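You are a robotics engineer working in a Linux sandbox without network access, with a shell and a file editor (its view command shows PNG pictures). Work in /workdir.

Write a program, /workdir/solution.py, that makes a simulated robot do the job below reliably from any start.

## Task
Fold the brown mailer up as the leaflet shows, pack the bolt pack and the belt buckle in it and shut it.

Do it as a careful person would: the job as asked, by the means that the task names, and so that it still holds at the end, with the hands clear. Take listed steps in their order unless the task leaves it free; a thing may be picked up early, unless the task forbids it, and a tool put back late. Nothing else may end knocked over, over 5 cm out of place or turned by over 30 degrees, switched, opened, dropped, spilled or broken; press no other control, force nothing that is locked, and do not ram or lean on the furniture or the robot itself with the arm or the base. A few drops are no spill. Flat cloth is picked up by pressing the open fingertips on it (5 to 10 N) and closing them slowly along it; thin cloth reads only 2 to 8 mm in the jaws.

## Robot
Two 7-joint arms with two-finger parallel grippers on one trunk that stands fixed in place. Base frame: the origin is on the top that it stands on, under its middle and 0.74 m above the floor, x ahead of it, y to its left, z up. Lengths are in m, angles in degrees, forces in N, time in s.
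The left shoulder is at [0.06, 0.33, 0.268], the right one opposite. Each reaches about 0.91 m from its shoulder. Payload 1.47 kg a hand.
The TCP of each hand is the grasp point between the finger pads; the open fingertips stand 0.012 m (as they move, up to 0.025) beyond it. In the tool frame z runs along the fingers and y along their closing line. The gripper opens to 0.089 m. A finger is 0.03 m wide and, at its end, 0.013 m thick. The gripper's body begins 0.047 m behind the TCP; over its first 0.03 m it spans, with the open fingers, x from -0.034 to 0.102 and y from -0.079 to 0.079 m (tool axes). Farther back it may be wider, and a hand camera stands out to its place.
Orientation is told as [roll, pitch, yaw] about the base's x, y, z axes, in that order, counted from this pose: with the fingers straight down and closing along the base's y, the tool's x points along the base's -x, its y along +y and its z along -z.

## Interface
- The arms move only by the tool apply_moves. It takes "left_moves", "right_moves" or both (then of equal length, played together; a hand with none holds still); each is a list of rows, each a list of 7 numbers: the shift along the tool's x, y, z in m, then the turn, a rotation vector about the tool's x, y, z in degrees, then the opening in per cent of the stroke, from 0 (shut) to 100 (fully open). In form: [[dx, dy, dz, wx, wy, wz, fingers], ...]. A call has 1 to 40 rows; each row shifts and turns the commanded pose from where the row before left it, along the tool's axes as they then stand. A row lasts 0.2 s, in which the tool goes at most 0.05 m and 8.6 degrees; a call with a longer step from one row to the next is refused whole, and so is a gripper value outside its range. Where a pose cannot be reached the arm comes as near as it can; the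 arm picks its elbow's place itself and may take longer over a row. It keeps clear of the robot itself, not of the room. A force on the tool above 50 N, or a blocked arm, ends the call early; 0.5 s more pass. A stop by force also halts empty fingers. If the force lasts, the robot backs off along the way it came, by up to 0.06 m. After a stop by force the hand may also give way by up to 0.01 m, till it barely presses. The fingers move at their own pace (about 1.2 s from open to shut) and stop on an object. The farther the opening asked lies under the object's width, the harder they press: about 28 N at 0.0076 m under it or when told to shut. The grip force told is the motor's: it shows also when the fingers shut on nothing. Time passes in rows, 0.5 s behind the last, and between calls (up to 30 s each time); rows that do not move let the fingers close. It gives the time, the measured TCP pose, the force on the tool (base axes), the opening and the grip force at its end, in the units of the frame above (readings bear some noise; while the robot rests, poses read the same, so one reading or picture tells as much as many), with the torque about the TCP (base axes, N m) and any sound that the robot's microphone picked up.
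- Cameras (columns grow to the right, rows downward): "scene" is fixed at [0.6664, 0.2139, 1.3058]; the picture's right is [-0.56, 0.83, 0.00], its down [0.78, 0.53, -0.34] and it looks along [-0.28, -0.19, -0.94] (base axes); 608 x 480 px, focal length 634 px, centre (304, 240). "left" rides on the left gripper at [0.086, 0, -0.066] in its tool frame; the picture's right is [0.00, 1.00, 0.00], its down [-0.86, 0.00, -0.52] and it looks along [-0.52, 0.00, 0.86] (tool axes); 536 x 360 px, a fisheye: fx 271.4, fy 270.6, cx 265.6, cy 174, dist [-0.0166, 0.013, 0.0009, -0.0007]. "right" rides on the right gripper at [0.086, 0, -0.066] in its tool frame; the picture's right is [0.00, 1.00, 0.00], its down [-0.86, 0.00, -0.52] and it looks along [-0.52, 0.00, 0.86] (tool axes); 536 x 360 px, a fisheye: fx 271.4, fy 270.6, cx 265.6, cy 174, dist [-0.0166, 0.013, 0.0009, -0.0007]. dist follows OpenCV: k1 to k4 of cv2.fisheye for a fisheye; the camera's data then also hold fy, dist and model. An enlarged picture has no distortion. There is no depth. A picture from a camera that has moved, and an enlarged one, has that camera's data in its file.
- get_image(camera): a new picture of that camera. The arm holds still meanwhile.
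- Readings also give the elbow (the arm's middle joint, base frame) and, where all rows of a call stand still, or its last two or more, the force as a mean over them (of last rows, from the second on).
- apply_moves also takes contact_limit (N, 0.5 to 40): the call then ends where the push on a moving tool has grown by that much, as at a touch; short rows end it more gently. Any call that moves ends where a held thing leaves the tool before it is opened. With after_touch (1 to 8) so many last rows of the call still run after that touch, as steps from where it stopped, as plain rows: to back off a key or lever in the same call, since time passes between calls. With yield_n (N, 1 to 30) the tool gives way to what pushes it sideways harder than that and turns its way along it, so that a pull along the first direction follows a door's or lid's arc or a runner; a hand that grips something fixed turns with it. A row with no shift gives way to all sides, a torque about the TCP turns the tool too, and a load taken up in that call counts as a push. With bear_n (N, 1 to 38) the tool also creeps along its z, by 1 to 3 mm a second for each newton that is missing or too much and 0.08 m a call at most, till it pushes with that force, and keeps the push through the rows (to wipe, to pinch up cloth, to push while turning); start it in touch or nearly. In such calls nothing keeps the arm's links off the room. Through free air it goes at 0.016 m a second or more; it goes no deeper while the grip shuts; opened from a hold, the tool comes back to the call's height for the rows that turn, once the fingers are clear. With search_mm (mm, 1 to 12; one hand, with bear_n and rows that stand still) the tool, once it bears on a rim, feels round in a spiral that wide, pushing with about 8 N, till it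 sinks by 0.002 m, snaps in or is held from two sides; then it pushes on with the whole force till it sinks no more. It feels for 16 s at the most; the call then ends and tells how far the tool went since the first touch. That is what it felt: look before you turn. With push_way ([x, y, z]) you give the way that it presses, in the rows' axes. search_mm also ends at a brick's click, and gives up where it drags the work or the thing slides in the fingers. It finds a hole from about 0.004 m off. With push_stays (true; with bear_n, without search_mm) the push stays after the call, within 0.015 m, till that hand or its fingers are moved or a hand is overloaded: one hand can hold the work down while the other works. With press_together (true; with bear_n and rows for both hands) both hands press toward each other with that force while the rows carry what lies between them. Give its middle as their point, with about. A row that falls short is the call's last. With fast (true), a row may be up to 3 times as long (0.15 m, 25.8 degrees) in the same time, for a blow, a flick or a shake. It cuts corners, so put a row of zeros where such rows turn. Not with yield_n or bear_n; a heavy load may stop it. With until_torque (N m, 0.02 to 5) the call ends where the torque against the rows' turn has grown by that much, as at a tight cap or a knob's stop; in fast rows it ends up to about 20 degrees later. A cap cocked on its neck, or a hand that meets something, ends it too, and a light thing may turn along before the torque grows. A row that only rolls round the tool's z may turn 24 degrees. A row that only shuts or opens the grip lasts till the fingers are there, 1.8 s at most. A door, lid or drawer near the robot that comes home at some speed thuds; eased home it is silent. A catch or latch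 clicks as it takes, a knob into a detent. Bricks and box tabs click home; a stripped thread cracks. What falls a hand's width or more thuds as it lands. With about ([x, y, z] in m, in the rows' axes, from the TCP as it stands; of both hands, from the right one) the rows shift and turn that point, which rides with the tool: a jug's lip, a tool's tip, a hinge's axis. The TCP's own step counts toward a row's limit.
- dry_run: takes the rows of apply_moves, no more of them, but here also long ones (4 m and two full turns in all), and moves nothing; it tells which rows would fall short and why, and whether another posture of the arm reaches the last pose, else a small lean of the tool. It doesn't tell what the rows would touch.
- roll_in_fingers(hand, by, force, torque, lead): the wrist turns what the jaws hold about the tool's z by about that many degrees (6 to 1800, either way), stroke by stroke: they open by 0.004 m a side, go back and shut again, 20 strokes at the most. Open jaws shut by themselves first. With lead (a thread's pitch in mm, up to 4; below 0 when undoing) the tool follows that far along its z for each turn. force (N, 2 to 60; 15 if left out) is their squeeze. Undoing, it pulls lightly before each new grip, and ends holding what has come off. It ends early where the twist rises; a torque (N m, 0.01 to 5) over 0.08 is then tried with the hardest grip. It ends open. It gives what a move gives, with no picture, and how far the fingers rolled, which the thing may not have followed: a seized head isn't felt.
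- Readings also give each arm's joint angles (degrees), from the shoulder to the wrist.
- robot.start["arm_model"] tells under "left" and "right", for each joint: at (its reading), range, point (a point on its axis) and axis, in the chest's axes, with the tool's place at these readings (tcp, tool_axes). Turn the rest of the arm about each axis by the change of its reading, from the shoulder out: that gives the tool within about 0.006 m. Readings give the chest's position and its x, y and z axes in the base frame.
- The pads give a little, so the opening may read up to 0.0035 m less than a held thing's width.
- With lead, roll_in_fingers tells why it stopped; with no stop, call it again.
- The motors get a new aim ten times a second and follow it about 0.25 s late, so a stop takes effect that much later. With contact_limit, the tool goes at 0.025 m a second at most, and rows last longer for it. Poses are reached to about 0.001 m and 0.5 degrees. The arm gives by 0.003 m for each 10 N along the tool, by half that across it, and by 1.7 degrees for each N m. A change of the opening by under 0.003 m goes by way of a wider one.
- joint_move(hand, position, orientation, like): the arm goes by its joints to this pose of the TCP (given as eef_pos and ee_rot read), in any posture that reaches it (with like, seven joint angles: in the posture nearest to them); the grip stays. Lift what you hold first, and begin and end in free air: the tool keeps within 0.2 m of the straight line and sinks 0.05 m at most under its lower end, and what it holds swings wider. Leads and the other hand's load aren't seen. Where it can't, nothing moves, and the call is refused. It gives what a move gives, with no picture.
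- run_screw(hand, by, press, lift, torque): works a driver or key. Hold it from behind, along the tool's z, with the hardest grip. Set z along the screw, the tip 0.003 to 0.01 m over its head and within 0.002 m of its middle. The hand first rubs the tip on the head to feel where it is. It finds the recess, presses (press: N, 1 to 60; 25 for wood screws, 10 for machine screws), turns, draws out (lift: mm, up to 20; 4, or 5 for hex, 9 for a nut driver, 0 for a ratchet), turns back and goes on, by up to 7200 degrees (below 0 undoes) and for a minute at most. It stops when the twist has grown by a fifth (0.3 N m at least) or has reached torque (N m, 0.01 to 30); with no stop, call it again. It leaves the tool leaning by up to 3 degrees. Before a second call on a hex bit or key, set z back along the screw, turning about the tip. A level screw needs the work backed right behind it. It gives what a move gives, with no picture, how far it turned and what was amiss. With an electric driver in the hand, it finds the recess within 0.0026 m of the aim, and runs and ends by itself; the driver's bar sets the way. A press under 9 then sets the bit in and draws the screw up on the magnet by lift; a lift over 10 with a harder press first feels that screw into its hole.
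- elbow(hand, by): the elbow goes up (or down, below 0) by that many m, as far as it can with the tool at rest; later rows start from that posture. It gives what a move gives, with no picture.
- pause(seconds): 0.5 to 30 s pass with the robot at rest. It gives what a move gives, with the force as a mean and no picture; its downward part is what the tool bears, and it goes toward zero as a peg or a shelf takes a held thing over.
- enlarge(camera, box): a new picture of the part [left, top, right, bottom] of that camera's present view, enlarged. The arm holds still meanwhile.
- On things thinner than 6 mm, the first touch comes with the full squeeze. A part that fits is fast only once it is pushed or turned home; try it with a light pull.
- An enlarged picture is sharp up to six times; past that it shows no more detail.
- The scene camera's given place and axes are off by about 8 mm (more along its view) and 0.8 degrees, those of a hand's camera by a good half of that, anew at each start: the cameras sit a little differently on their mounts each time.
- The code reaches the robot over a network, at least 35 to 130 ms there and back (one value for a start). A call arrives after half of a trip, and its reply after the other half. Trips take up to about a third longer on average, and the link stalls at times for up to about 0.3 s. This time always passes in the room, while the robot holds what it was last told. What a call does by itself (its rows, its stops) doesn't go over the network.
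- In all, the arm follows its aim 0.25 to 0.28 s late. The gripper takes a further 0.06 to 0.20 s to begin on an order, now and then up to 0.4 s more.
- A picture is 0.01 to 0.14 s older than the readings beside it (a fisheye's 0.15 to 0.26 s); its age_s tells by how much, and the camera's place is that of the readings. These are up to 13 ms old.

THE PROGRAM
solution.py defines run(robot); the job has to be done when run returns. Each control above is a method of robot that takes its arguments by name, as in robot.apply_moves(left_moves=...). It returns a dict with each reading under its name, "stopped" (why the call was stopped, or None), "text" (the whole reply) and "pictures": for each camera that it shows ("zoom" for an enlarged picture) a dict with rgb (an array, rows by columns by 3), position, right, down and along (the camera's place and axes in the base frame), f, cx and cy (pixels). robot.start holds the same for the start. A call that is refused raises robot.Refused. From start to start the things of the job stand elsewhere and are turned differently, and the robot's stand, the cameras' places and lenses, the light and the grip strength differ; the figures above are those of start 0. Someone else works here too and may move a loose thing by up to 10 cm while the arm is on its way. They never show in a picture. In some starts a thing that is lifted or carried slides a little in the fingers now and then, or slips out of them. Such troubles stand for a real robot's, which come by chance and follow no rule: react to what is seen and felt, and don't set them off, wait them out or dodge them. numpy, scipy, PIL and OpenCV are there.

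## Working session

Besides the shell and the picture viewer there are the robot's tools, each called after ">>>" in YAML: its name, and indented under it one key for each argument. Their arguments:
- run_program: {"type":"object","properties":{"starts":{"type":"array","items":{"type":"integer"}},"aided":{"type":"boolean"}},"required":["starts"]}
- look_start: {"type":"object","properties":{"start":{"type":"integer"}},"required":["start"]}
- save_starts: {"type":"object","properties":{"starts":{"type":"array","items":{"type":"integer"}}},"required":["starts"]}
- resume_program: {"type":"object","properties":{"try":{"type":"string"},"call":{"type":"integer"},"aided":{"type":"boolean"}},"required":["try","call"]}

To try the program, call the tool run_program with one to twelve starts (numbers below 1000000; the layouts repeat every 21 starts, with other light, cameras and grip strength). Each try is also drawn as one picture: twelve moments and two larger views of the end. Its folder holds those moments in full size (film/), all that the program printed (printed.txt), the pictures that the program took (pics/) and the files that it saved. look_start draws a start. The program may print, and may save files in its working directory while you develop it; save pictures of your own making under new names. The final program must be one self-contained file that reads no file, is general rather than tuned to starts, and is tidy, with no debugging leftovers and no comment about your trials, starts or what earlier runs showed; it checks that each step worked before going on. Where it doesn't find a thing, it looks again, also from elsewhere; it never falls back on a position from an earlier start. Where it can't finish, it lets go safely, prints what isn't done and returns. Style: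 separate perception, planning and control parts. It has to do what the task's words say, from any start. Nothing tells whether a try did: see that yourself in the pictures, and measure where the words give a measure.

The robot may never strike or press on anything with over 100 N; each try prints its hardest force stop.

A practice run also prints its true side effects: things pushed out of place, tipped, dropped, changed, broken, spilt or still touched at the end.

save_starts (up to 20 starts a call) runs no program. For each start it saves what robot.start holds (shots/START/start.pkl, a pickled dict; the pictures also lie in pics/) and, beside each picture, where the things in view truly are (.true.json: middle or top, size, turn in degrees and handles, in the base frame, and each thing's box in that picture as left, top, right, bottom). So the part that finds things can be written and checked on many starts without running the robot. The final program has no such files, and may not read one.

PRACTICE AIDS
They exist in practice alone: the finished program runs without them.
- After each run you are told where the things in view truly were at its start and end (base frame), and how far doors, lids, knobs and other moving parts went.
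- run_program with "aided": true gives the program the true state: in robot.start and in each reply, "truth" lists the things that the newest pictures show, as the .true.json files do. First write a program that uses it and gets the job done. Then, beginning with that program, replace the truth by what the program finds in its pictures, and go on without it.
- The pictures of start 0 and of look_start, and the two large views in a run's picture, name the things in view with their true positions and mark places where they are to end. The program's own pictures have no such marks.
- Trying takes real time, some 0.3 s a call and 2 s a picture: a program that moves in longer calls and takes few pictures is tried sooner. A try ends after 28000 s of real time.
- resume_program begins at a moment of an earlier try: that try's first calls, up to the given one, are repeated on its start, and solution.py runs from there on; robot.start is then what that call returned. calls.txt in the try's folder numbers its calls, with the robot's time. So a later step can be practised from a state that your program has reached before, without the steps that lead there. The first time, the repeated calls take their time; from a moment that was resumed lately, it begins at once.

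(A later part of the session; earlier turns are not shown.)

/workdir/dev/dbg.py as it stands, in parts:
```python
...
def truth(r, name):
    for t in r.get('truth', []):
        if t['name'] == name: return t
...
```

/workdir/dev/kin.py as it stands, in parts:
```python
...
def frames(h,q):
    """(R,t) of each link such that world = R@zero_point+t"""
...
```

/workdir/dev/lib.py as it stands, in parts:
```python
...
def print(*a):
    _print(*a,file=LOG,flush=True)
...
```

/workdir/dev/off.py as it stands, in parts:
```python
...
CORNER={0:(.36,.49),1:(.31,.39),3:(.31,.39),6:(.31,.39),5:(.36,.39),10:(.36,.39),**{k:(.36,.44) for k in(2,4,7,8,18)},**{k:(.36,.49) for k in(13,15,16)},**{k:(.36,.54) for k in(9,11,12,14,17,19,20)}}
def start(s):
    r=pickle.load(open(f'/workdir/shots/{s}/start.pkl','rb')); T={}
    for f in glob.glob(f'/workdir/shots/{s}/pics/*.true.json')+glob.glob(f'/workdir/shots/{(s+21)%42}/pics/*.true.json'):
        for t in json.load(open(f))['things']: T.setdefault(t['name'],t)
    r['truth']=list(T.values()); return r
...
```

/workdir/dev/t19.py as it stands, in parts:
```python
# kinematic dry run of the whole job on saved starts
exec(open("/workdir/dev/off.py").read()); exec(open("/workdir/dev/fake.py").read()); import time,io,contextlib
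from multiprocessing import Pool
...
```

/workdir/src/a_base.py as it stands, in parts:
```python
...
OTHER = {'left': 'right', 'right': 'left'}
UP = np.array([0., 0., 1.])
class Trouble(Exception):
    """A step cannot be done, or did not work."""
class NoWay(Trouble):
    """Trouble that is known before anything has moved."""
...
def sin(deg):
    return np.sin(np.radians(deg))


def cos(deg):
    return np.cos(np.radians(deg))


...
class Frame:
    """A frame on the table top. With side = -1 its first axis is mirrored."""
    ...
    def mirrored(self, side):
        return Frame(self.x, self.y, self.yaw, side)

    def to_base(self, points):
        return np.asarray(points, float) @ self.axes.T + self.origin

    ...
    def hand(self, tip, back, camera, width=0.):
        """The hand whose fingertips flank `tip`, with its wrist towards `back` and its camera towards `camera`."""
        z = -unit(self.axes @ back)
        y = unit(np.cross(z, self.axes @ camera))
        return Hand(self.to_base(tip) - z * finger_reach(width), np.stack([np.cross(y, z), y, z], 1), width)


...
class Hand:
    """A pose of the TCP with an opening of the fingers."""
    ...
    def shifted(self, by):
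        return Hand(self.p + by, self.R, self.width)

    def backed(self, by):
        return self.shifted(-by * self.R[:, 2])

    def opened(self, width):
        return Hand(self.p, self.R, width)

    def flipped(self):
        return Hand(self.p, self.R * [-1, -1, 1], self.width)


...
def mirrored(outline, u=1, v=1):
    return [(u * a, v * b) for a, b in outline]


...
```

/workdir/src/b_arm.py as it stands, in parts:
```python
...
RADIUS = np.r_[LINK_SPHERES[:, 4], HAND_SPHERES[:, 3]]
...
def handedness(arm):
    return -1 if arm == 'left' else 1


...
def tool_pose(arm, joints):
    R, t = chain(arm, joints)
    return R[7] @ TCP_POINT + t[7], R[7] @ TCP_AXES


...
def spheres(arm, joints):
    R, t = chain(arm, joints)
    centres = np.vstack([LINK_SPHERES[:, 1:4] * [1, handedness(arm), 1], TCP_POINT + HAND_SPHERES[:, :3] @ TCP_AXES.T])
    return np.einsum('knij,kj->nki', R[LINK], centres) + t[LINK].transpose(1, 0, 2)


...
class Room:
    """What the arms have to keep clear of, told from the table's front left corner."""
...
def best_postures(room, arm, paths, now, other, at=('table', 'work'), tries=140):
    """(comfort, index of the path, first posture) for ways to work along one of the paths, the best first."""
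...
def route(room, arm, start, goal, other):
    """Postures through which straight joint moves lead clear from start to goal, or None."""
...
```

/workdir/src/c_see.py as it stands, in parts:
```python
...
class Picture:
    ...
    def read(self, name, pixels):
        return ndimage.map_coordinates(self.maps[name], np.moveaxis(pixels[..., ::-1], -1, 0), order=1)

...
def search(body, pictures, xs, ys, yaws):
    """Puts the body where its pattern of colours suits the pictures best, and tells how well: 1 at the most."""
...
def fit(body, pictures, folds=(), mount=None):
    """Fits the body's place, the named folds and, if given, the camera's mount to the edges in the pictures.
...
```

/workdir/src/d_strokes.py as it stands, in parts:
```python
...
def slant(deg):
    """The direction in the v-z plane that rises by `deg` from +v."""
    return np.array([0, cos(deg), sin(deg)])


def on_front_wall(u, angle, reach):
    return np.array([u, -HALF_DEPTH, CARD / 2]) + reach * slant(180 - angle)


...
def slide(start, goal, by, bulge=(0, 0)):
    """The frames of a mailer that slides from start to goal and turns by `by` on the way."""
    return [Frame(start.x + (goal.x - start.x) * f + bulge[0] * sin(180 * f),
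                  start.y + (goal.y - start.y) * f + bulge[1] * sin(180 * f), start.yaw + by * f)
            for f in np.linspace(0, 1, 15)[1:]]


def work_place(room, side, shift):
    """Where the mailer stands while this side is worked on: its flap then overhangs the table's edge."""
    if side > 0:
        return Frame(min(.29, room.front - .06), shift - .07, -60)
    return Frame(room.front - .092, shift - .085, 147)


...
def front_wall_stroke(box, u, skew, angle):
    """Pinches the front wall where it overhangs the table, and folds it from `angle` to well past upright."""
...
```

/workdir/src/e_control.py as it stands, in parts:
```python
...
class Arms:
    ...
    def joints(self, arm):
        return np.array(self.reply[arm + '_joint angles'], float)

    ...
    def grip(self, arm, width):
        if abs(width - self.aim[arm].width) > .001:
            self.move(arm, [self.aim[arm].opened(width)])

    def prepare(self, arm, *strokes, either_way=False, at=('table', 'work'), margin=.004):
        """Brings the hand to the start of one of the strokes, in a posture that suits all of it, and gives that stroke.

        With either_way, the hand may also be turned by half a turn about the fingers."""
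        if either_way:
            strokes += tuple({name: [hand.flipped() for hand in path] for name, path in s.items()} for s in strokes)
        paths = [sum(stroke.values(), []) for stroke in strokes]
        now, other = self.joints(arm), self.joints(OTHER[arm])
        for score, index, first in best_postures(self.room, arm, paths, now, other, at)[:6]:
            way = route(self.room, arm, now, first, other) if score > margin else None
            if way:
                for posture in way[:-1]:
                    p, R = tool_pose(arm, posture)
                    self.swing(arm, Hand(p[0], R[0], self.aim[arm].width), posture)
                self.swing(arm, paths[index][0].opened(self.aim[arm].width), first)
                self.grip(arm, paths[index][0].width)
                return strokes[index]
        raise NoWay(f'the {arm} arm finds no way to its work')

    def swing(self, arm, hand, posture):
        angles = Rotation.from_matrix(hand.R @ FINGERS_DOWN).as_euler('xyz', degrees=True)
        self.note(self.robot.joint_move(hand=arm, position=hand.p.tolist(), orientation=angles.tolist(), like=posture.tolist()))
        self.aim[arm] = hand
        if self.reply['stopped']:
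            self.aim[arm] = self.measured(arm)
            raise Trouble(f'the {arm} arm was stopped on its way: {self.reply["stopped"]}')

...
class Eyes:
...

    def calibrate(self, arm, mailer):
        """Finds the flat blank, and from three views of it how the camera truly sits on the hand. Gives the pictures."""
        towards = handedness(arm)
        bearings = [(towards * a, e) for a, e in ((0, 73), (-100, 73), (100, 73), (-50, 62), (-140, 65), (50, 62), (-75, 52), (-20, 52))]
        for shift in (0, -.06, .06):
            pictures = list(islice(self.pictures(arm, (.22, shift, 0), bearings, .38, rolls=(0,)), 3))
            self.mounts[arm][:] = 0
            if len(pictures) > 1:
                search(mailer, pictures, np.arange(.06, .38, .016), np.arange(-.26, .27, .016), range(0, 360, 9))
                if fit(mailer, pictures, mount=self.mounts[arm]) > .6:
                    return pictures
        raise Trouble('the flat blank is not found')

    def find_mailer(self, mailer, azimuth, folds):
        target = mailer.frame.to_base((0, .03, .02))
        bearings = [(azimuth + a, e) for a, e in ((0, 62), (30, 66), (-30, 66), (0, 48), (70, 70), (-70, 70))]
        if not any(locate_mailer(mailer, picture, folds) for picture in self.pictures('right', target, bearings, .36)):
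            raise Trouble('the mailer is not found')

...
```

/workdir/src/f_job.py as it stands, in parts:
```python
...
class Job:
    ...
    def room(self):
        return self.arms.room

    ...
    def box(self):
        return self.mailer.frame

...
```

```bash
cd /workdir; cat dev/fake.py; cat dev/t22.py | head -40; cat dev/t23.py | head -40; cat dev/mont.py
```

```text
# own rough MuJoCo model of card + floating grippers, with the robot's API (kinematic arms)
import mujoco
from PIL import Image,ImageDraw
EAR=[(.09,.0595),(.138,.0595),(.142,.0635),(.142,.1012),(.1175,.115),(.09,.117)]
WING=[(.0827,.1225),(.0905,.124),(.103,.1305),(.117,.1425),(.1355,.168),(.1355,.2025),(.0827,.222)]
def rect(a,b,c,d): return [(a,c),(b,c),(b,d),(a,d)]
PAN=[('floor',None,rect(-.0933,.0933,-.0565,.0565),None,None,0),
 ('front wall','floor',rect(-.09,.09,-.1192,-.0565),(0,-.0565),(-1,0),.18),
 ('back wall','floor',rect(-.09,.09,.0565,.1194),(0,.0565),(1,0),.18),
 ('lid','back wall',rect(-.0827,.0827,.1194,.229),(0,.1194),(1,0),.165),
 ('tuck flap','lid',[(-.077,.229),(.077,.229),(.077,.265),(.071,.279),(.057,.2845),(-.057,.2845),(-.071,.279),(-.077,.265)],(0,.229),(1,0),.154)]
for s,n in((1,'right'),(-1,'left')):
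    m=lambda P,t=1:[(s*a,t*b) for a,b in P]
    PAN+=[(n+' front ear','front wall',m(EAR,-1),(s*.09,0),(0,-s),.057),(n+' back ear','back wall',m(EAR),(s*.09,0),(0,-s),.057),
     (n+' outer wall','floor',m([(.0933,-.0555),(.099,-.0577),(.1562,-.0577),(.1562,.0577),(.099,.0577),(.0933,.0555)]),(s*.0933,0),(0,-s),.113),
     (n+' wall top',n+' outer wall',m(rect(.1562,.163,-.053,.053)),(s*.1562,0),(0,-s),.106),
     (n+' inner wall',n+' wall top',m([(.163,-.053),(.2235,-.0505),(.2235,.0505),(.163,.053)]),(s*.163,0),(0,-s),.106),
     (n+' lid wing','lid',m(WING),(s*.0827,0),(0,-s),.1)]
FING=[(0,0),(.008,0),(.013,-.012),(.018,-.04),(.033,-.058),(.028,-.067),(.004,-.052),(0,-.04)]
class Refused(Exception): pass
class Fake:
    Refused=Refused
    def __init__(s,st,pose=None,ang=None,physics=True,mu=.6,joints=None):
        r=start(st); s.C=CORNER[st%21]; m=truth(r,'brown mailer'); pose=pose or (*m['centre'][:2],m['yaw']); s.physics=physics; s.things=[t for t in r['truth'] if t['name'] in('bolt pack','belt buckle')]
        s.q={h:np.array((joints or {}).get(h,r[h+'_joint angles']),float) for h in OTHER}; s.cmd={h:tuple(x[0] for x in tool_pose(h,s.q[h])) for h in OTHER}; s.g={h:.089 for h in OTHER}; s.t=0; s.room=Room(*s.C); s.seen={}; s.mingap=1
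        A='';vs=lambda V:' '.join('%.5f'%x for v in V for x in v)
        def body(name):
            nonlocal A
            n,par,P,piv,ax,L=next(p for p in PAN if p[0]==name); A+=f'<mesh name="{n}" vertex="{vs([(a,b,z) for a,b in P for z in(-.0015,.0015)])}"/>'
            j='<freejoint/>' if par is None else f'<joint name="{n}" pos="{piv[0]} {piv[1]} 0" axis="{ax[0]} {ax[1]} 0" range="-100 175" armature="3e-5" damping="{.02*L}" frictionloss="{.05*L}"/>'
            at=f'pos="{pose[0]} {pose[1]} .0015" euler="0 0 {pose[2]}"' if par is None else ''
            return f'<body name="{n}" {at}>{j}<geom name="{n}" type="mesh" mesh="{n}" density="170" friction="{mu}"/>'+''.join(body(p[0]) for p in PAN if p[1]==n)+'</body>'
        card=body('floor'); G='';E='';ACT=''
        for k in(1,-1): A+=f'<mesh name="f{k}" vertex="{vs([(x,k*y,z) for y,z in FING for x in(-.015,.015)])}"/>'
        for h in OTHER:
            p,R=s.cmd[h]; at=f'pos="{vs([p])}" quat="{vs([Rotation.from_matrix(R).as_quat(scalar_first=True)])}"'; c='contype="2" conaffinity="1" '
            G+=f'<body name="m{h}" mocap="true" {at}/><body name="{h}" {at} gravcomp="1"><freejoint/><inertial pos="0 0 0" mass="1" diaginertia=".01 .01 .01"/>'
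            for n,pos,size in(('palm','0 0 -.062','.03 .036 .015'),('body','0 0 -.12','.037 .05 .05'),('knuckle','0 0 -.062','.012 .079 .015'),('cam','.086 0 -.068','.016 .016 .016'),('box','-.06 0 -.1','.023 .022 .022'),('wrist','0 0 -.22','.038 .038 .05')):
                G+=f'<geom name="{h[0]}.{n}" type="box" pos="{pos}" size="{size}" {c} friction="{mu}"/>'
            for k in(1,-1):
                G+=f'<body gravcomp="1"><inertial pos="0 0 0" mass=".05" diaginertia="1e-4 1e-4 1e-4"/><joint name="{h}y{k}" type="slide" axis="0 {k} 0" damping="40" armature=".3"/><joint name="{h}z{k}" type="slide" axis="0 0 1" damping="150" armature=".5"/><geom name="{h[0]}.f{k:+d}" type="mesh" mesh="f{k}" {c} friction="{mu}"/><geom name="{h[0]}.pad{k:+d}" type="box" pos="0 {k*.0018} -.019" size=".015 .002 .019" {c} friction=".69" condim="4"/></body>'
                ACT+=f'<position name="{h}y{k}" joint="{h}y{k}" kp="7400" forcerange="-28 28"/><position name="{h}z{k}" joint="{h}z{k}" kp="60000"/>'
            G+='</body>'; E+=f'<joint joint1="{h}y1" joint2="{h}y-1" solref=".003 1"/>'
        s.m=mujoco.MjModel.from_xml_string(f'<mujoco><option timestep=".001" integrator="implicitfast" cone="elliptic" impratio="10"><flag multiccd="enable"/></option><default><geom solref=".003 1" solimp=".98 .999 .001"/></default><asset>{A}</asset><worldbody><geom name="table" type="box" pos="{s.C[0]-.5} {s.C[1]-1} -.02" size=".5 1 .02" friction="{mu}"/>{card}{G}</worldbody><equality>{E}</equality><actuator>{ACT}</actuator></mujoco>')
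        s.d=mujoco.MjData(s.m); s.J=[s.m.joint(p[0]).id for p in PAN[1:]]; s.qa=s.m.jnt_qposadr[s.J]; s.L=np.array([p[5] for p in PAN[1:]]); s.mx=np.full(len(s.J),6.); s.th0=np.zeros(len(s.J)); s.lock=set()
        for k,mxv in (ang or {}).items():
            i=[SHORT(p[0]) for p in PAN[1:]].index(k); s.mx[i]=mxv; s.th0[i]=.6*mxv-2; s.d.qpos[s.qa[i]]=np.radians(s.th0[i]+2)
            if mxv==90 and k[1:] in('ow','wt','iw'): s.lock.add(k[0]); s.d.qpos[s.qa[i]]=np.pi/2
            if mxv<0: s.mx[i]=60; s.th0[i]=mxv; s.d.qpos[s.qa[i]]=np.radians(mxv)
            if mxv==91: s.d.qpos[s.qa[i]]=np.pi/2; s.mx[i]=150; s.th0[i]=88
        s.aim={h:s.cmd[h] for h in OTHER}; s.w={h:.089 for h in OTHER}; s.F={h:np.zeros(3) for h in OTHER}; s.film=[]; s.quiet=False
        for h in OTHER:
            for k in(1,-1): s.d.joint(f'{h}y{k}').qpos=.0445; s.d.joint(f'{h}z{k}').qpos=.012
        s.ids={h:(s.m.body(h).id,s.m.joint(s.m.body(h).jntadr[0]).qposadr[0],s.m.body(h).dofadr[0],[s.m.actuator(f'{h}{a}{k}').id for a in'yz' for k in(1,-1)],s.m.joint(f'{h}y1').qposadr[0]) for h in OTHER}
        mujoco.mj_forward(s.m,s.d); s.run(.5); s.start=s.reply(None)
    def run(s,T):
        s.t+=T
        if not s.physics:
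            for h in OTHER: s.aim[h]=s.cmd[h]; s.w[h]=s.g[h]; s.teleport(h)
            return
        d=s.d;m=s.m
        for _ in range(int(round(T/.004))):
            th=np.degrees(d.qpos[s.qa]); s.mx=np.maximum(s.mx,th); span=np.maximum(.55*s.mx,6)
            s.th0=np.clip(s.th0,th-span,th+27.5); s.th0+=np.maximum(.6*th-2-s.th0,0)*(th>0)*.004/3; k=s.L*1.05/np.radians(span); rest=s.th0.copy()
            for n in('l','r'):
                I=[i for i,p in enumerate(PAN[1:]) if SHORT(p[0]) in(n+'ow',n+'wt',n+'iw')]
                e=d.body(('left' if n=='l' else 'right')+' inner wall'); f=d.body('floor'); P=f.xmat.reshape(3,3).T@(e.xpos+e.xmat.reshape(3,3)@[.2235*(1 if n=='r' else -1),0,0]-f.xpos)
                if abs(abs(P[0])-.0863)<.002 and P[2]<.006 and th[I].sum()>250: s.lock.add(n)
                if n in s.lock: k[I]=3; rest[I]=90
            m.jnt_stiffness[s.J]=k; m.qpos_spring[s.qa]=np.radians(rest)
            for h in OTHER:
                b,qa,da,act,fy=s.ids[h]; p,R=s.aim[h]; P,Q=s.cmd[h]
                if s.aim[h] is not s.cmd[h]: s.aim[h]=(p+(P-p)*.04,R@Rotation.from_rotvec(Rotation.from_matrix(R.T@Q).as_rotvec()*.04).as_matrix())
                p,R=s.aim[h]; Rn=d.xmat[b].reshape(3,3); e=Rn.T@R
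                F=5000*(p-d.qpos[qa:qa+3]); d.qfrc_applied[da:da+3]=F-140*d.qvel[da:da+3]; s.F[h]=.9*s.F[h]-.1*d.qfrc_applied[da:da+3]
                d.qfrc_applied[da+3:da+6]=34*.5*np.array([e[2,1]-e[1,2],e[0,2]-e[2,0],e[1,0]-e[0,1]])-1.1*d.qvel[da+3:da+6]
                g=s.g[h] if s.g[h]>0 else -.006; s.w[h]+=np.clip(g-s.w[h],-.0003,.0003); d.ctrl[act[:2]]=s.w[h]/2; d.ctrl[act[2:]]=finger_reach(max(0,2*d.qpos[fy]))
            mujoco.mj_step(m,d,4)
        f=np.zeros(6)
        for i in range(d.ncon):
            a,b=(m.geom(g).name for g in d.contact[i].geom)
            if ('.' in a)!=('.' in b):
                mujoco.mj_contactForce(m,d,i,f); a,b=(a,b) if '.' in a else (b,a); k=a+':'+SHORT(b); s.seen[k]=max(s.seen.get(k,0),f[0])
    def teleport(s,h):
        b,qa,da,act,fy=s.ids[h]; s.aim[h]=s.cmd[h]; s.d.qpos[qa:qa+3]=s.cmd[h][0]; s.d.qpos[qa+3:qa+7]=Rotation.from_matrix(s.cmd[h][1]).as_quat(scalar_first=True); mujoco.mj_kinematics(s.m,s.d)
    def pose(s,h): b=s.d.body(h); return b.xpos.copy(),b.xmat.reshape(3,3).copy()
    def reply(s,stopped):
        r={'t':s.t,'stopped':stopped,'text':'heard: click' if len(s.lock)>getattr(s,'nl',9) or not s.physics else '','pictures':{}}
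        for h in OTHER:
            p,R=s.pose(h); r.update({h+'_eef_pos':p,h+'_ee_rot':Rotation.from_matrix(R@FINGERS_DOWN).as_euler('xyz',degrees=True),h+'_ft_force':s.F[h].copy(),h+'_gripper_width':2*s.d.qpos[s.ids[h][4]] if s.physics else s.g[h],h+'_joint angles':s.q[h]})
        f=s.d.body('floor'); R=f.xmat.reshape(3,3)
        r['truth']=s.things+[{'name':'brown mailer','centre':[round(float(x),3) for x in f.xpos],'yaw':np.degrees(np.arctan2(R[1,0],R[0,0])),'tilt':int(np.degrees(np.arccos(min(1,R[2,2]))))}]+[{'name':'brown mailer '+p[0],'now':np.degrees(s.d.qpos[a])} for p,a in zip(PAN[1:],s.qa)]
        if not s.quiet and s.t>.6 and s.physics: print(state(r),'|',' '.join('%s=%.0f'%kv for kv in s.seen.items() if kv[1]>.3),'LOCK'+''.join(s.lock) if s.lock else '')
        s.seen={}; s.nl=len(s.lock); return r
    def apply_moves(s,left_moves=None,right_moves=None,contact_limit=None,bear_n=None,push_stays=False,**kw):
        W={h:m for h,m in(('left',left_moves),('right',right_moves)) if m}; stopped=None; F0={h:s.F[h].copy() for h in W}
        def bear():
            for _ in range(200):
                e={h:bear_n+s.F[h]@s.cmd[h][1][:,2] for h in W}
                for h in W: p,R=s.cmd[h]; s.cmd[h]=(p+R[:,2]*np.clip(e[h]*.002,-.016,.016)*.04,R)
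                s.run(.04)
                if max(map(abs,e.values()))<1: break
        if bear_n and s.physics: bear()
        for i in range(len(next(iter(W.values())))):
            a={h:s.cmd[h] for h in W}
            for h in W:
                row=np.array(W[h][i]); assert np.linalg.norm(row[:3])<=.05 and np.linalg.norm(row[3:6])<=8.6
                s.g[h]=row[6]*.00089
            n=10 if not contact_limit else max(10,int(max(np.linalg.norm(W[h][i][:3]) for h in W)/.0005))
            for j in range(1,n+1) if s.physics else [n]:
                for h in W: row=np.array(W[h][i]); p,R=a[h]; s.cmd[h]=(p+R@row[:3]*j/n,R@Rotation.from_rotvec(np.radians(row[3:6])*j/n).as_matrix())
                s.run(.02 if s.physics else .2)
                if contact_limit and any(np.linalg.norm(s.F[h]-F0[h])>contact_limit for h in W): stopped='changed by as much'
                if any(np.linalg.norm(s.F[h])>50 for h in W): stopped='force'
                if stopped: break
            if all(not any(W[h][i][:6]) for h in W):
                for _ in range(18):
                    if any(abs(s.w[h]-(s.g[h] or -.006))>1e-4 for h in W) and s.physics: s.run(.1)
            for h in W:
                q,ok=solve(h,Hand(*s.cmd[h],0),s.q[h],10); s.q[h]=q[0]; g=s.room.gap(h,q,s.q[OTHER[h]],('table','work'))[0]; s.mingap=min(s.mingap,g)
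                if not ok[0] or g<.003: print('  !! kin',h,ok,'%.3f'%g,np.round(q[0]))
            if stopped:
                for h in W: s.cmd[h]=s.pose(h)
                break
        s.run(.5); s.snap(); return s.reply(stopped)
    def joint_move(s,hand,position,orientation,like):
        s.cmd[hand]=(np.array(position),Rotation.from_euler('xyz',orientation,degrees=True).as_matrix()@FINGERS_DOWN); s.t+=np.abs(like-s.q[hand]).max()/50; s.q[hand]=np.array(like); s.teleport(hand); s.run(.1); q=s.quiet; s.quiet=True; r=s.reply(None); s.quiet=q; return r
    def pause(s,seconds):
        s.run(min(seconds,1)); s.t+=max(0,seconds-1); th=np.degrees(s.d.qpos[s.qa]); s.th0+=np.maximum(.6*th-2-s.th0,0)*(th>0)*(1-np.exp(-max(0,seconds-1)/3)); s.run(.2); return s.reply(None)
    def snap(s): s.film.append((s.d.geom_xpos.copy(),s.d.geom_xmat.copy()))
    def draw(s,idx,az=-30,el=30,centre=None,scale=1300,cols=4,size=(320,300)):
        from scipy.spatial import ConvexHull
        m=s.m; w=bearing(az,el); rt=unit(np.cross(UP,w)); up=np.cross(w,rt); rows=-(-len(idx)//cols); out=Image.new('RGB',(size[0]*cols,size[1]*rows))
        for n,k in enumerate(idx):
            X,Rm=s.film[k]; c=np.array(centre if centre is not None else X[1]+[0,0,.05]); zb=np.full(size[::-1],-9.); im=np.full((size[1],size[0],3),230,np.uint8); gy,gx=np.mgrid[:size[1],:size[0]]
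                if m.geom_type[g]==7: i=m.geom_dataid[g]; V=m.mesh_vert[m.mesh_vertadr[i]:][:m.mesh_vertnum[i]].astype(float)
                else: V=np.array([(a,b,e) for a in(-1,1) for b in(-1,1) for e in(-1,1)])*m.geom_size[g]
                V=V@Rm[g].reshape(3,3).T+X[g]-c; H=ConvexHull(V); nm=m.geom(g).name; col=np.array((110,150,200) if g==0 else (200,90,90) if nm[:2]=='l.' else (90,170,90) if nm[:2]=='r.' else (230,175,110) if 'ear' not in nm and 'wing' not in nm and 'inner' not in nm else (240,215,130))
                for T,e in zip(H.simplices,H.equations):
                    if e[:3]@w<1e-3: continue
                    P=np.c_[size[0]/2+scale*V[T]@rt,size[1]/2-scale*V[T]@up]; mk=np.zeros(size[::-1],np.uint8); cv2.fillConvexPoly(mk,np.round(P*16).astype(np.int32),1,shift=4); yy,xx=np.nonzero(mk)
                    z=-(e[3]+(xx-size[0]/2)/scale*(e[:3]@rt)-(yy-size[1]/2)/scale*(e[:3]@up))/(e[:3]@w); z=np.minimum(z,(V[T]@w).max()); ok=z>zb[yy,xx]; zb[yy[ok],xx[ok]]=z[ok]; im[yy[ok],xx[ok]]=col*(.7+.3*e[:3]@unit([.5,-.3,1]))
            I=Image.fromarray(im); ImageDraw.Draw(I).text((3,3),str(k),fill=(0,0,0)); out.paste(I,(n%cols*size[0],n//cols*size[1]))
        out.save('/workdir/pics/a.png')
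exec(open('/workdir/dev/pk.py').read())
L=[]
def fine(r):
    # mailer pose from all panel centres/pivots in the truth (1 mm each)
    m=truth(r,'brown mailer'); F=Frame(*m['centre'][:2],m['yaw']); A=[];B=[]
    for t in r['truth']:
        if 'pivot' in t and 'mailer' in t['name']:
            for X in (t['pivot'],t['centre'],*t.get('handles',[])): B.append(X[:2]); A.append(F.from_base(X)[:2])
    return np.array(A),np.array(B)
for s in (1,5,8,12,13,35):
    D=load('039_start%d'%s); mount=np.zeros(6); P=[pic(d,mount) for d in D[:4]]; M=Mailer(); r=start(s); m=truth(r,'brown mailer')
    sc=search(M,P[1:4],np.arange(.06,.38,.016),np.arange(-.26,.27,.016),range(0,360,9)); q=fit(M,P[1:4],mount=mount)
    C=table_edge(P, 0, np.arange(-.4, .36, .004)), table_edge(P, 1, np.arange(.12, .3, .002))
    # symmetry of the true points about the fitted frame
    T={t['name']:t for t in r['truth']}; a=[M.frame.from_base(T[n]['centre'])[:2]*[1,1]-M.frame.from_base(T[n.replace('right','left')]['centre'])[:2]*[-1,1] for n in T if ' right ' in n and n.replace('right','left') in T]
    print(s,'%.2f %.2f'%(sc,q),M.values[:3]-[*m['centre'][:2],m['yaw']],'asym',np.mean(a,0),mount,np.round(C,4))
    for p in P[1:]:
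        N=Mailer(); N.values[:]=M.values; print('    single %.2f'%fit(N,[p]),N.values[:3]-M.values[:3],end='')
    print()
    if s!=8:
        d=D[4]; p=pic(d,mount); I=Image.fromarray(d['data']['rgb']).resize((1072,720),Image.BICUBIC); dr=ImageDraw.Draw(I); xe,ye=C
        for (x,y),col in zip(((xe-.245,ye+.02),(xe-.21,ye+.02),(xe-.21,ye+.06)),('red','lime','yellow')):
            for q in p.project(np.array([(x,y,z) for z in np.arange(0,.8,.02)])): dr.ellipse([*(2*q-.5),*(2*q+2.5)],fill=col)
        for z in(.24,.3,.68,.76):
            for q in p.project(np.array([(xe-.21,y,z) for y in np.arange(ye+.02,1.4,.03)])): dr.ellipse([*(2*q-.5),*(2*q+2.5)],fill='cyan')
        L.append(I.crop((0,0,850,500)))
        d=D[5]; p=pic(d,mount); it=bolt_pack(); t=truth(r,'bolt pack'); ok=locate_item(it,p,(.22,-.3),.16,M.frame); print('   pack',ok,it.values-[*t['centre'][:2],t['yaw']],fit(it,[p]))
    it=belt_buckle(); t=truth(r,'belt buckle'); ok=locate_item(it,P[0],(.2,.31),.16,M.frame); print('   buckle',ok,it.values-[*t['centre'][:2],t['yaw']],fit(it,P[:1]))
sheet(L[:4],2)
exec(open('/workdir/dev/pk.py').read())
for s in (1,5,8,12,13,35):
    D=load('039_start%d'%s); T=fine_pose(sum((d['truth'] for d in D[:4]),[]))
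    for use in((1,2,3),(0,1,2,3),(1,2,3,5),(0,1,2,3,5)):
        mount=np.zeros(6); P=[pic(D[i],mount) for i in use]; M=Mailer(); M.values[:3]=T+[.005,.005,2]; q=fit(M,P,mount=mount)
        print(s,use,'%.2f'%q,err(M.values,T),(mount*1000).round(1))
import sys,glob
from PIL import Image,ImageDraw
def mont(fs,out,cols=3,scale=1.0):
    ims=[Image.open(f).convert('RGB') for f in fs]
    w=int(max(i.size[0] for i in ims)*scale); h=int(max(i.size[1] for i in ims)*scale)
    W=Image.new('RGB',(w*min(cols,len(ims)),h*((len(ims)+cols-1)//cols)))
    for k,(im,f) in enumerate(zip(ims,fs)):
        im=im.resize((int(im.size[0]*scale),int(im.size[1]*scale)),Image.LANCZOS)
        ImageDraw.Draw(im).text((3,3),f.split('/')[-1][:-4],fill=(255,255,0))
        W.paste(im,(w*(k%cols),h*(k//cols)))
    W.save(out)
if __name__=='__main__':
    cols=int(sys.argv[1]); sc=float(sys.argv[2]); mont(sys.argv[3:],'/workdir/pics/a.png',cols,sc)
```

```bash
cd /workdir; python3 - <<'E'
import re
s=open('dev/off.py').read()
a=s.index('CORNER='); b=s.index('\n',a)
s=s[:a]+s[a:b].replace('.36','.37').replace('.31','.32')+s[b:]
open('dev/off.py','w').write(s)
s=open('src/e_control.py').read()
old=s[s.index("    def calibrate(self"):s.index("    def find_mailer")]
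new='''    def calibrate(self, arm, mailer):
        """Finds the flat blank, and from several views of it how the camera truly sits on the hand. Gives the pictures."""
        views = ((-.11, (0, -30)), (0, (-100, -140, -70)), (.11, (0, -30)), (0, (100, 50)))
        for elevations in ((73, 60), (56, 66)):
            pictures = []
            for y, azimuths in views:
                bearings = [(handedness(arm) * a, e) for e in elevations for a in azimuths]
                pictures += islice(self.pictures(arm, (.22, handedness(arm) * y, 0), bearings, .38, rolls=(0,)), 1)
            self.mounts[arm][:] = 0
            if len(pictures) > 1:
                search(mailer, pictures, np.arange(.06, .38, .016), np.arange(-.26, .27, .016), range(0, 360, 9))
                if fit(mailer, pictures, mount=self.mounts[arm]) > .6:
                    return pictures
        raise Trouble('the flat blank is not found')

'''
s=s.replace(old,new)
old=s[s.index("        now, other = self.joints(arm), self.joints(OTHER[arm])"):s.index("    def swing(")]
new='''        other = self.joints(OTHER[arm])
        for score, index, first in best_postures(self.room, arm, paths, self.joints(arm), other, at)[:6]:
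            way = route(self.room, arm, self.joints(arm), first, other) if score > margin else None
            if way:
                try:
                    for posture in way[:-1]:
                        p, R = tool_pose(arm, posture)
                        self.swing(arm, Hand(p[0], R[0], self.aim[arm].width), posture)
                    self.swing(arm, paths[index][0].opened(self.aim[arm].width), first)
                except self.robot.Refused:
                    continue
                self.grip(arm, paths[index][0].width)
                return strokes[index]
        raise NoWay(f'the {arm} arm finds no way to its work')

'''
s=s.replace(old,new)
open('src/e_control.py','w').write(s)
E
grep -n CORNER dev/off.py | head -2; export OMP_NUM_THREADS=1 OPENBLAS_NUM_THREADS=1; time timeout 500 python3 dev/t19.py "[14,1,0,2]"; cat runs/039_start8/printed.txt | tail -8; cat runs/039_start8/calls.txt | tail
```

```text
6:CORNER={0:(.37,.49),1:(.32,.39),3:(.32,.39),6:(.32,.39),5:(.37,.39),10:(.37,.39),**{k:(.37,.44) for k in(2,4,7,8,18)},**{k:(.37,.49) for k in(13,15,16)},**{k:(.37,.54) for k in(9,11,12,14,17,19,20)}}
14 t=44 cpu=5 gap=0.047 -raise_r   why -0.038 [ 23.  70.  -9.  60.  71. 121. 131.] [ 72.   7. -26. 128.  30.  39. 135.] J6min 8 J4 42-136 lim 2 fix4=0.021@19/29:s-21 fix5=0.009@19/29:s-23 fix6=-0.038@19/29:s-11
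Trouble in folding the front wall: the right arm finds no way to its work
-raise_r   why -0.038 [ 23.  70.  -9.  60.  71. 121. 131.] [ 72.   7. -26. 128.  30.  39. 135.] J6min 8 J4 42-136 lim 2 fix4=0.021@19/29:s-21 fix5=0.009@19/29:s-23 fix6=-0.038@19/29:s-11
Trouble in folding the front wall: the right arm finds no way to its work
-raise_r   why -0.038 [ 23.  70.  -9.  60.  71. 121. 131.] [ 72.   7. -26. 128.  30.  39. 135.] J6min 8 J4 42-136 lim 2 fix4=0.021@19/29:s-21 fix5=0.009@19/29:s-23 fix6=-0.038@19/29:s-11
Trouble in folding the front wall: the right arm finds no way to its work
Not done: folding the front wall, folding the back wall, folding the first ears, locking the first side wall, turning
1 t=48 cpu=7 gap=0.054 -picturr -picturr -picturr -picturr -raise_r   why 0.004 [-21.  59.  30.  91.  29. 107. 128.] [ -1. -24.  33. 153.  38.  51. 118.] J6min 3 J4 81-167 lim 6 self=0.004@20/29:s-8
Trouble in folding the front wall: the right arm finds no way to its work
-raise_r   why 0.004 [-21.  59.  30.  91.  29. 107. 128.] [ -1. -24.  33. 153.  38.  51. 118.] J6min 3 J4 81-167 lim 6 self=0.004@20/29:s-8
Trouble in folding the front wall: the right arm finds no way to its work
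-raise_r   why 0.004 [-21.  59.  30.  91.  29. 107. 128.] [ -1. -24.  33. 153.  38.  51. 118.] J6min 3 J4 81-167 lim 6 self=0.004@20/29:s-8
Trouble in folding the front wall: the right arm finds no way to its work
Not done: folding the front wall, folding the back wall, folding the first ears, locking the first side wall, turning the mailer round, folding the second ears, locking the second side wall, folding the tuck flap, folding 
0 t=66 cpu=4 gap=0.022 raise_front_wall:r=13 -take_hl   why -0.027 [ 37.  43.  25.  77. -17.  92. -37.] [  22.    3.   34.  156.  -71.   -0. -114.] J6min 0 J4 77-156 lim 25 other=-0.027@0/19:s-3
Trouble in folding the back wall: the left arm finds no way to its work
-take_hl   why -0.027 [ 37.  43.  25.  77. -17.  92. -37.] [  22.    3.   34.  156.  -71.   -0. -114.] J6min 0 J4 77-156 lim 25 other=-0.027@0/19:s-3
Trouble in folding the back wall: the left arm finds no way to its work
-take_hl   why -0.027 [ 37.  43.  25.  77. -17.  92. -37.] [  22.    3.   34.  156.  -71.   -0. -114.] J6min 0 J4 77-156 lim 25 other=-0.027@0/19:s-3
Trouble in folding the back wall: the left arm finds no way to its work
Not done: folding the back wall, folding the first ears, locking the first side wall, turning the mailer round, folding the second ears, locking the second side wall, folding the tuck flap, folding the first wing
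2 t=62 cpu=3 gap=0.030 raise_front_wall:r=11 -take_hl   why -0.052 [-102.  -61.  135.   54.   31.  105.  -59.] [ -64.   -5.  130.  159.  -19.   -4. -154.] J6min 1 J4 54-159 lim 21 fix6=0.005@4/19:s-17 other=-0.052@0/19:s-3
Trouble in folding the back wall: the left arm finds no way to its work
-take_hl   why -0.052 [-102.  -61.  135.   54.   31.  105.  -59.] [ -64.   -5.  130.  159.  -19.   -4. -154.] J6min 1 J4 54-159 lim 21 fix6=0.005@4/19:s-17 other=-0.052@0/19:s-3
Trouble in folding the back wall: the left arm finds no way to its work
-take_hl   why -0.052 [-102.  -61.  135.   54.   31.  105.  -59.] [ -64.   -5.  130.  159.  -19.   -4. -154.] J6min 1 J4 54-159 lim 21 fix6=0.005@4/19:s-17 other=-0.052@0/19:s-3
Trouble in folding the back wall: the left arm finds no way to its work
Not done: folding the back wall, folding the first ears, locking the first side wall, turning the mailer round, folding the seco
    self.note(self.robot.joint_move(hand=arm, position=hand.p.tolist(), orientation=angles.tolist(), like=posture.tolist()))
              ~~~~~~~~~~~~~~~~~~~~~^^^^^^^^^^^^^^^^^^^^^^^^^^^^^^^^^^^^^^^^^^^^^^^^^^^^^^^^^^^^^^^^^^^^^^^^^^^^^^^^^^^^^^^^
    return self._answer()
           ~~~~~~~~~~~~^^
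Refused: it found no way there; nothing moved
54 82.4 s pause
55 82.4 s get_image
56 84.3 s joint_move
57 85.3 s pause
58 85.4 s get_image
59 87.4 s joint_move
60 89.8 s joint_move
61 91.6 s joint_move
62 92.7 s pause
63 92.7 s get_image
real	0m11.368s
user	0m18.985s
sys	0m0.732s
```

```bash
cd /workdir; cat > dev/t24.py <<'E'
exec(open("/workdir/dev/off.py").read())
from multiprocessing import Pool
def parked(room,arm):
    h=Frame(0,0,0).hand((.45,-handedness(arm)*.36,.25),UP,U,.03)
    return best_postures(room,arm,[[h],[h.flipped()]],np.zeros(7),None,())[0][2]
def one(a):
    xe,ye,y,yaw=a; room=Room(xe,ye); u=.06*np.sign(cos(yaw) or 1)
    b=Frame(0,y,yaw); b=Frame(xe+.022-b.to_base(on_front_wall(u,0,.036))[0],y,yaw); room.work=[(b,((-.145,-.07,-1),(.145,.07,.07)))]
    out='%.2f y%+.2f %3d |'%(xe,y,yaw)
    for arm in('right','left'):
        o=parked(room,OTHER[arm])
        for sk in(-60,-45,-30,-15,0,15,30,45,60):
            best=-.099
            for fl in(0,1):
                m=b.mirrored(1 if arm=='right' else -1); st=front_wall_stroke(m,u*m.side,sk,0); P=sum(st.values(),[])
                if fl: P=[h.flipped() for h in P]
                r=best_postures(room,arm,[P],np.zeros(7),o,tries=60)
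                if r and r[0][0]>best: best=r[0][0]; f=fl
            out+='%3d%s'%(best*1000,'f' if f else ' ') if best>0 else '  . '
        out+='|'
    return out
if __name__=='__main__':
    for o in Pool(2).imap(one,[(xe,.39,y,yaw) for xe in(.37,.32) for y in(-.13,0,.13) for yaw in(54,72,89,91,108,125)]): print(o,flush=True)
E
export OMP_NUM_THREADS=1 OPENBLAS_NUM_THREADS=1; time timeout 560 python3 dev/t24.py; python3 - <<'E'
exec(open("/workdir/dev/off.py").read())
for s in range(21):
    r=start(s); print(s,CORNER[s],*[(n[:4],truth(r,n) and (truth(r,n)['centre'][:2],truth(r,n)['yaw'])) for n in('brown mailer','bolt pack','belt buckle')])
E
```

```text
0.37 y-0.13  54 |  .   .   .  17f 37f  .   .   .   . |  .   .   .   .   .   .   .   .   . |
0.37 y-0.13  72 |  .   .   5f 14f  .   .   .   .   . |  7   .   .   .   .   .   .   .   . |
0.37 y-0.13  89 |  .   8f 16f  .   .   .   .   .   . |  .   5   .   .   .   .   .   .   . |
0.37 y-0.13  91 |  .  12  26   .   .   .   .   .   . |  .   7f  .   .   .   .   .   .   . |
0.37 y-0.13 108 |  7f 19   .   .   .   .   .   .   . |  .   .   .   .   .   .   .   .   . |
0.37 y-0.13 125 |  7f  .   .   .   .   .   .   .   . |  .   .   .  22f 28f  .   .   .   . |
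0.37 y+0.00  54 |  .   .   .  19f 37f  .   .   .   . |  .   .   .   .   .   .   .   .   . |
0.37 y+0.00  72 |  .   3f  7f 20f  .   .   .   .   . |  7  13   .   .   .   .   .   .   . |
0.37 y+0.00  89 |  .   8f 11f  .   .   .   .   .   . |  .   .   .   .   .   .   .   .   . |
0.37 y+0.00  91 |  7f 12  14   .   .   .   .   .   . |  .   .   .   .   .   .   .   .   . |
0.37 y+0.00 108 |  7  19   .   .   .   .   .   .   . |  .   .   3f  2f  .   .   .   .   . |
0.37 y+0.00 125 |  .   .   .   .   .   .   .   .   . |  .   .   .   .  28f  .   .   .   . |
0.37 y+0.13  54 |  .   .   .   5f  .   .   .   .   . |  .   .   .   .   .   .   .   .   . |
0.37 y+0.13  72 |  .   .   .   .   .   .   .   .   . |  7  19   .   .   .   .   .   .   . |
0.37 y+0.13  89 |  .   7f  .   .   .   .   .   .   . |  .   0   .   .   .   .   .   .   . |
0.37 y+0.13  91 |  .  12   .   .   .   .   .   .   . |  .   .   .   .   .   .   .   .   . |
0.37 y+0.13 108 |  7   .   .   .   .   .   .   .   . |  .   .   .   .   .   .   .   .   . |
0.37 y+0.13 125 |  .   .   .   .   .   .   .   .   . |  .   .   .   .   .   .   .   .   . |
0.32 y-0.13  54 |  .   .   .  19f 37f 35f  .   .   . |  .   .   .   .   .   .   .   .   . |
0.32 y-0.13  72 |  .   .   .  18f 37f  .   .   .   . |  7  19   .   .   .   .   .   .   . |
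0.32 y-0.13  89 |  .   7   6f 26f  .   .   .   .   . |  .   1f  4   .   .   .   .   .   . |
0.32 y-0.13  91 |  .   .   .   .   .   .   .   .   . |  .   .   1f  .   .   .   .   .   . |
0.32 y-0.13 108 |  7  19   7   .   .   .   .   .   . |  .   0f  .  10f  .   .   .   .   . |
0.32 y-0.13 125 |  7f 19   .   .   .   .   .   .   . |  .   .   .   .   .   .   .   .   . |
0.32 y+0.00  54 |  .   .   .  16f 37f 35f  .   .   . |  7   .   .   .   .   .   .   .   . |
0.32 y+0.00  72 |  .   3f  .  23f  .   .   .   .   . |  7   .   .   .   .   .   .   .   . |
0.32 y+0.00  89 |  .   5f  5   .   .   .   .   .   . |  .   .   .   2f  .   .   .   .   . |
0.32 y+0.00  91 |  .  12  10f 22f  .   .   .   .   . |  .   6f  4f  .   .   .   .   .   . |
0.32 y+0.00 108 |  7  19   .   .   .   .   .   .   . |  .   .   .   8f  .   .   .   .   . |
0.32 y+0.00 125 |  7   .   .   .   .   .   .   .   . |  .   .   .   6f 20f 35f  .   .   . |
0.32 y+0.13  54 |  .   .   .  10f  .   .   .   .   . |  7  15   .   .   .   .   .   .   . |
0.32 y+0.13  72 |  .   3f  .  32f  .   .   .   .   . |  7  19   .   .   .   .   .   .   . |
0.32 y+0.13  89 |  .   .   1f  .   .   .   .   .   . |  .   .   .   .   .   .   .   .   . |
0.32 y+0.13  91 |  0f  5   7f  .   .   .   .   .   . |  .   .   .   .   .   .   .   .   . |
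0.32 y+0.13 108 |  7  19   .   .   .   .   .   .   . |  .   .   .   .   2   .   .   .   . |
0.32 y+0.13 125 |  .   .   .   .   .   .   .   .   . |  .   .   .   .   .   7f  .   .   . |
0 (0.37, 0.49) ('brow', ([0.248, 0.014], 83.0)) ('bolt', ([0.282, -0.283], -139.0)) ('belt', ([0.248, 0.325], 23.0))
1 (0.32, 0.39) ('brow', ([0.176, -0.11], 68.0)) ('bolt', ([0.2, -0.4], -128.0)) ('belt', ([0.044, 0.187], 123.0))
2 (0.37, 0.44) ('brow', ([0.24, -0.045], 83.0)) ('bolt', ([0.247, -0.382], 75.0)) ('belt', ([0.2, 0.281], 80.0))
3 (0.32, 0.39) ('brow', ([0.167, -0.101], 119.0)) ('bolt', ([0.244, -0.44], -138.0)) ('belt', ([0.114, 0.23], 22.0))
4 (0.37, 0.44) ('brow', ([0.247, -0.045], 122.0)) ('bolt', ([0.15, -0.432], 105.0)) ('belt', ([0.287, 0.335], -45.0))
5 (0.37, 0.39) ('brow', ([0.247, -0.052], 83.0)) ('bolt', ([0.245, -0.397], 102.0)) ('belt', ([0.228, 0.222], -164.0))
6 (0.32, 0.39) ('brow', ([0.163, -0.116], 119.0)) ('bolt', ([0.2, -0.388], 145.0)) ('belt', ([0.121, 0.217], -165.0))
7 (0.37, 0.44) ('brow', ([0.201, -0.053], 63.0)) ('bolt', ([0.26, -0.307], -1.0)) ('belt', ([0.184, 0.317], -91.0))
8 (0.37, 0.44) ('brow', ([0.197, -0.045], 60.0)) ('bolt', ([0.203, -0.331], -33.0)) ('belt', ([0.197, 0.354], -173.0))
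9 (0.37, 0.54) ('brow', ([0.216, 0.113], 118.0)) ('bolt', ([0.195, -0.317], 159.0)) ('belt', ([0.274, 0.394], 89.0))
10 (0.37, 0.39) ('brow', ([0.235, -0.067], 105.0)) ('bolt', ([0.194, -0.363], 16.0)) ('belt', ([0.225, 0.334], -168.0))
11 (0.37, 0.54) ('brow', ([0.238, 0.043], 63.0)) ('bolt', ([0.139, -0.243], 129.0)) ('belt', ([0.179, 0.375], -35.0))
12 (0.37, 0.54) ('brow', ([0.198, 0.073], 95.0)) ('bolt', ([0.123, -0.202], 47.0)) ('belt', ([0.222, 0.397], 142.0))
13 (0.37, 0.49) ('brow', ([0.225, 0.038], 70.0)) ('bolt', ([0.26, -0.265], -48.0)) ('belt', ([0.306, 0.333], 110.0))
14 (0.37, 0.54) ('brow', ([0.216, 0.062], 71.0)) ('bolt', ([0.129, -0.211], -74.0)) ('belt', ([0.263, 0.376], 87.0))
15 (0.37, 0.49) ('brow', ([0.243, -0.012], 55.0)) ('bolt', ([0.213, -0.369], 88.0)) ('belt', ([0.263, 0.324], -119.0))
16 (0.37, 0.49) ('brow', ([0.212, 0.074], 106.0)) ('bolt', ([0.29, -0.337], 127.0)) ('belt', ([0.251, 0.412], -76.0))
17 (0.37, 0.54) ('brow', ([0.21, 0.101], 75.0)) ('bolt', ([0.291, -0.259], -9.0)) ('belt', ([0.19, 0.374], -44.0))
18 (0.37, 0.44) ('brow', ([0.197, -0.047], 54.0)) ('bolt', ([0.228, -0.361], 60.0)) ('belt', ([0.202, 0.353], 109.0))
19 (0.37, 0.54) ('brow', ([0.207, 0.083], 70.0)) ('bolt', ([0.199, -0.289], 152.0)) ('belt', ([0.265, 0.358], 9.0))
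20 (0.37, 0.54) ('brow', ([0.261, 0.064], 103.0)) ('bolt', ([0.115, -0.174], -70.0)) ('belt', None)
real	0m35.903s
user	1m8.232s
sys	0m2.348s
```

```bash
cd /workdir; cat > dev/t25.py <<'E'
exec(open("/workdir/dev/off.py").read())
from multiprocessing import Pool
def parked(room,arm):
    h=Frame(0,0,0).hand((.45,-handedness(arm)*.36,.25),UP,U,.03)
    L=best_postures(room,arm,[[h],[h.flipped()]],np.zeros(7),None,())
    return next(f[2] for f in L if (-handedness(arm)*spheres(arm,f[2])[0,:,1]-RADIUS).min()>.15)
def fws(box,frames,u,skew,mid):
    def pinch(box,angle, width=0.):
        along = slant(180 - angle)
        return box.hand(on_front_wall(u, angle, .036), along * cos(skew) + U * sin(skew), along * sin(skew) - U * cos(skew), width)
    start = pinch(box,0, .03); e=frames[-1]
    return [start.backed(.06).shifted(.1 * UP), start.backed(.06), start]+[pinch(box,a) for a in np.linspace(0,mid,6)]+[pinch(f,mid) for f in frames]+[pinch(e,a) for a in np.linspace(mid,130,6)]+[pinch(e,80),pinch(e,80).backed(.09)]
def one(a):
    xe,ye,y,yaw=a; room=Room(xe,ye); u=.06*np.sign(cos(yaw) or 1)
    b=Frame(0,y,yaw); b=Frame(xe+.022-b.to_base(on_front_wall(u,0,.036))[0],y,yaw); room.work=[(b,((-.145,-.07,-1),(.145,.07,.07)))]
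    out='%.2f y%+.2f %3d |'%(xe,y,yaw); o=parked(room,'left'); A=work_place(room,1,0); F=slide(b,A,-((yaw+60)%360),(.06,-.02))
    for gy in(45,0,-60):
        k=int(np.argmin([abs(f.yaw-gy) for f in F]))+1
        for sk in(-60,-45,-30,-15,0,15):
            best=-.099
            for fl in(0,1):
                P=fws(b,F[:k],u,sk,MID)
                if fl: P=[h.flipped() for h in P]
                r=best_postures(room,'right',[P],np.zeros(7),o,tries=60)
                if r and r[0][0]>best: best=r[0][0]; f=fl
            out+='%3d%s'%(best*1000,'f' if f else ' ') if best>0 else '  . '
        out+='|'
    return out
MID=float(sys.argv[1])
if __name__=='__main__':
    for o in Pool(2).imap(one,[(xe,.39,y,yaw) for xe in(.37,.32) for y in(-.13,0,.13) for yaw in(54,72,89,91,108,125)]): print(o,flush=True)
E
export OMP_NUM_THREADS=1 OPENBLAS_NUM_THREADS=1; time timeout 560 python3 dev/t25.py 60
```

```text
0.37 y-0.13  54 |  .   .   .  14f 37f  . |  .   .   .  12f 40f  . |  .   .   .   .   .   . |
0.37 y-0.13  72 |  .   .   2  12f  .   . |  .   .   3  10f  .   . |  .   .   .   .   .   . |
0.37 y-0.13  89 |  .   5f  5f  .   .   . |  .   .   9f  .   .   . |  .   .   .   .   .   . |
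0.37 y-0.13  91 |  .   .   .   .   .   . |  .   .   .   .   .   . |  .   .   .   .   .   . |
0.37 y-0.13 108 |  .   .   .   .   .   . |  .   .   .   .   .   . |  .   .   .   .   .   . |
0.37 y-0.13 125 |  .   .   .   .   .   . |  .   .   .   .   .   . |  .   .   .   .   .   . |
0.37 y+0.00  54 |  .   .   .  19f 37f  . |  .   .   .   1f 40f  . |  .   .   .   .   .   . |
0.37 y+0.00  72 |  .   3f 18f 20f  .   . |  .   .  25f  4f  .   . |  .   .   .   .   .   . |
0.37 y+0.00  89 |  .   8f  3   .   .   . |  .   .   7f  .   .   . |  .   .   .   .   .   . |
0.37 y+0.00  91 |  .   .   8f  .   .   . |  .   .   .   .   .   . |  .   .   .   .   .   . |
0.37 y+0.00 108 |  .   .   .   .   .   . |  .   .   .   .   .   . |  .   .   .   .   .   . |
0.37 y+0.00 125 |  .   .   .   .   .   . |  .   .   .   .   .   . |  .   .   .   .   .   . |
0.37 y+0.13  54 |  .   .   .  18f 22f  . |  .   .   .   3f 36f  . |  .   .   .   .   .   . |
0.37 y+0.13  72 |  .   3f 10f  .   .   . |  .   .   2   .   .   . |  .   .   .   .   .   . |
0.37 y+0.13  89 |  .   5f  .   .   .   . |  .   1f  .   .   .   . |  .   .   .   .   .   . |
0.37 y+0.13  91 |  .   .   .   .   .   . |  .   .   .   .   .   . |  .   .   .   .   .   . |
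0.37 y+0.13 108 |  .   .   .   .   .   . |  .   .   .   .   .   . |  .   .   .   .   .   . |
0.37 y+0.13 125 |  .   .   .   .   .   . |  .   .   .   .   .   . |  .   .   .   .   .   . |
0.32 y-0.13  54 |  .   .   .  16f 37f 35f|  .   .   .   7f 40f 40f|  .   .   .   .   .   . |
0.32 y-0.13  72 |  .   .   9f 16f 37f  . |  .   .   .   6f 40f  . |  .   .   .   .   .   . |
0.32 y-0.13  89 |  .   .   3f 23f  .   . |  .   .   4  12f  .   . |  .   .   .   .   .   . |
0.32 y-0.13  91 |  .   .   .   .   .   . |  .   .   .   .   .   . |  .   .   .   .   .   . |
0.32 y-0.13 108 |  .   .   .   .   .   . |  .   .   .   .   .   . |  .   .   .   .   .   . |
0.32 y-0.13 125 |  .   .   .   .   .   . |  .   .   .   .   .   . |  .   .   .   .   .   . |
0.32 y+0.00  54 |  .   .   .  15f 37f 35f|  .   .   .   3f 39f 40f|  .   .   .   .   .   . |
0.32 y+0.00  72 |  .   3f  .  19f  .   . |  .   .   3   6f  .   . |  .   .   .   .   .   . |
0.32 y+0.00  89 |  .   .   3f  .   .   . |  .   .   5   .   .   . |  .   .   .   .   .   . |
0.32 y+0.00  91 |  .   .   .  21f  .   . |  .   .   .   2   .   . |  .   .   .   .   .   . |
0.32 y+0.00 108 |  .   .   .   .   .   . |  .   .   .   .   .   . |  .   .   .   .   .   . |
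0.32 y+0.00 125 |  .   .   .   .   .   . |  .   .   .   .   .   . |  .   .   .   .   .   . |
0.32 y+0.13  54 |  .   .   .  10f  .   . |  .   .   .   1f 34f  . |  .   .   .   .   .   . |
0.32 y+0.13  72 |  .   3f  5f 23f  .   . |  .   3f  4f  2   .   . |  .   .   .   .   .   . |
0.32 y+0.13  89 |  .   .   7f  .   .   . |  .   .   4f  .   .   . |  .   .   .   .   .   . |
0.32 y+0.13  91 |  .   .   .   .   .   . |  .   .   .   .   .   . |  .   .   .   .   .   . |
0.32 y+0.13 108 |  .   .   .   .   .   . |  .   .   .   .   .   . |  .   .   .   .   .   . |
0.32 y+0.13 125 |  .   .   .   .   .   . |  .   .   .   .   .   . |  .   .   .   .   .   . |
real	0m42.490s
user	1m21.081s
sys	0m1.687s
```

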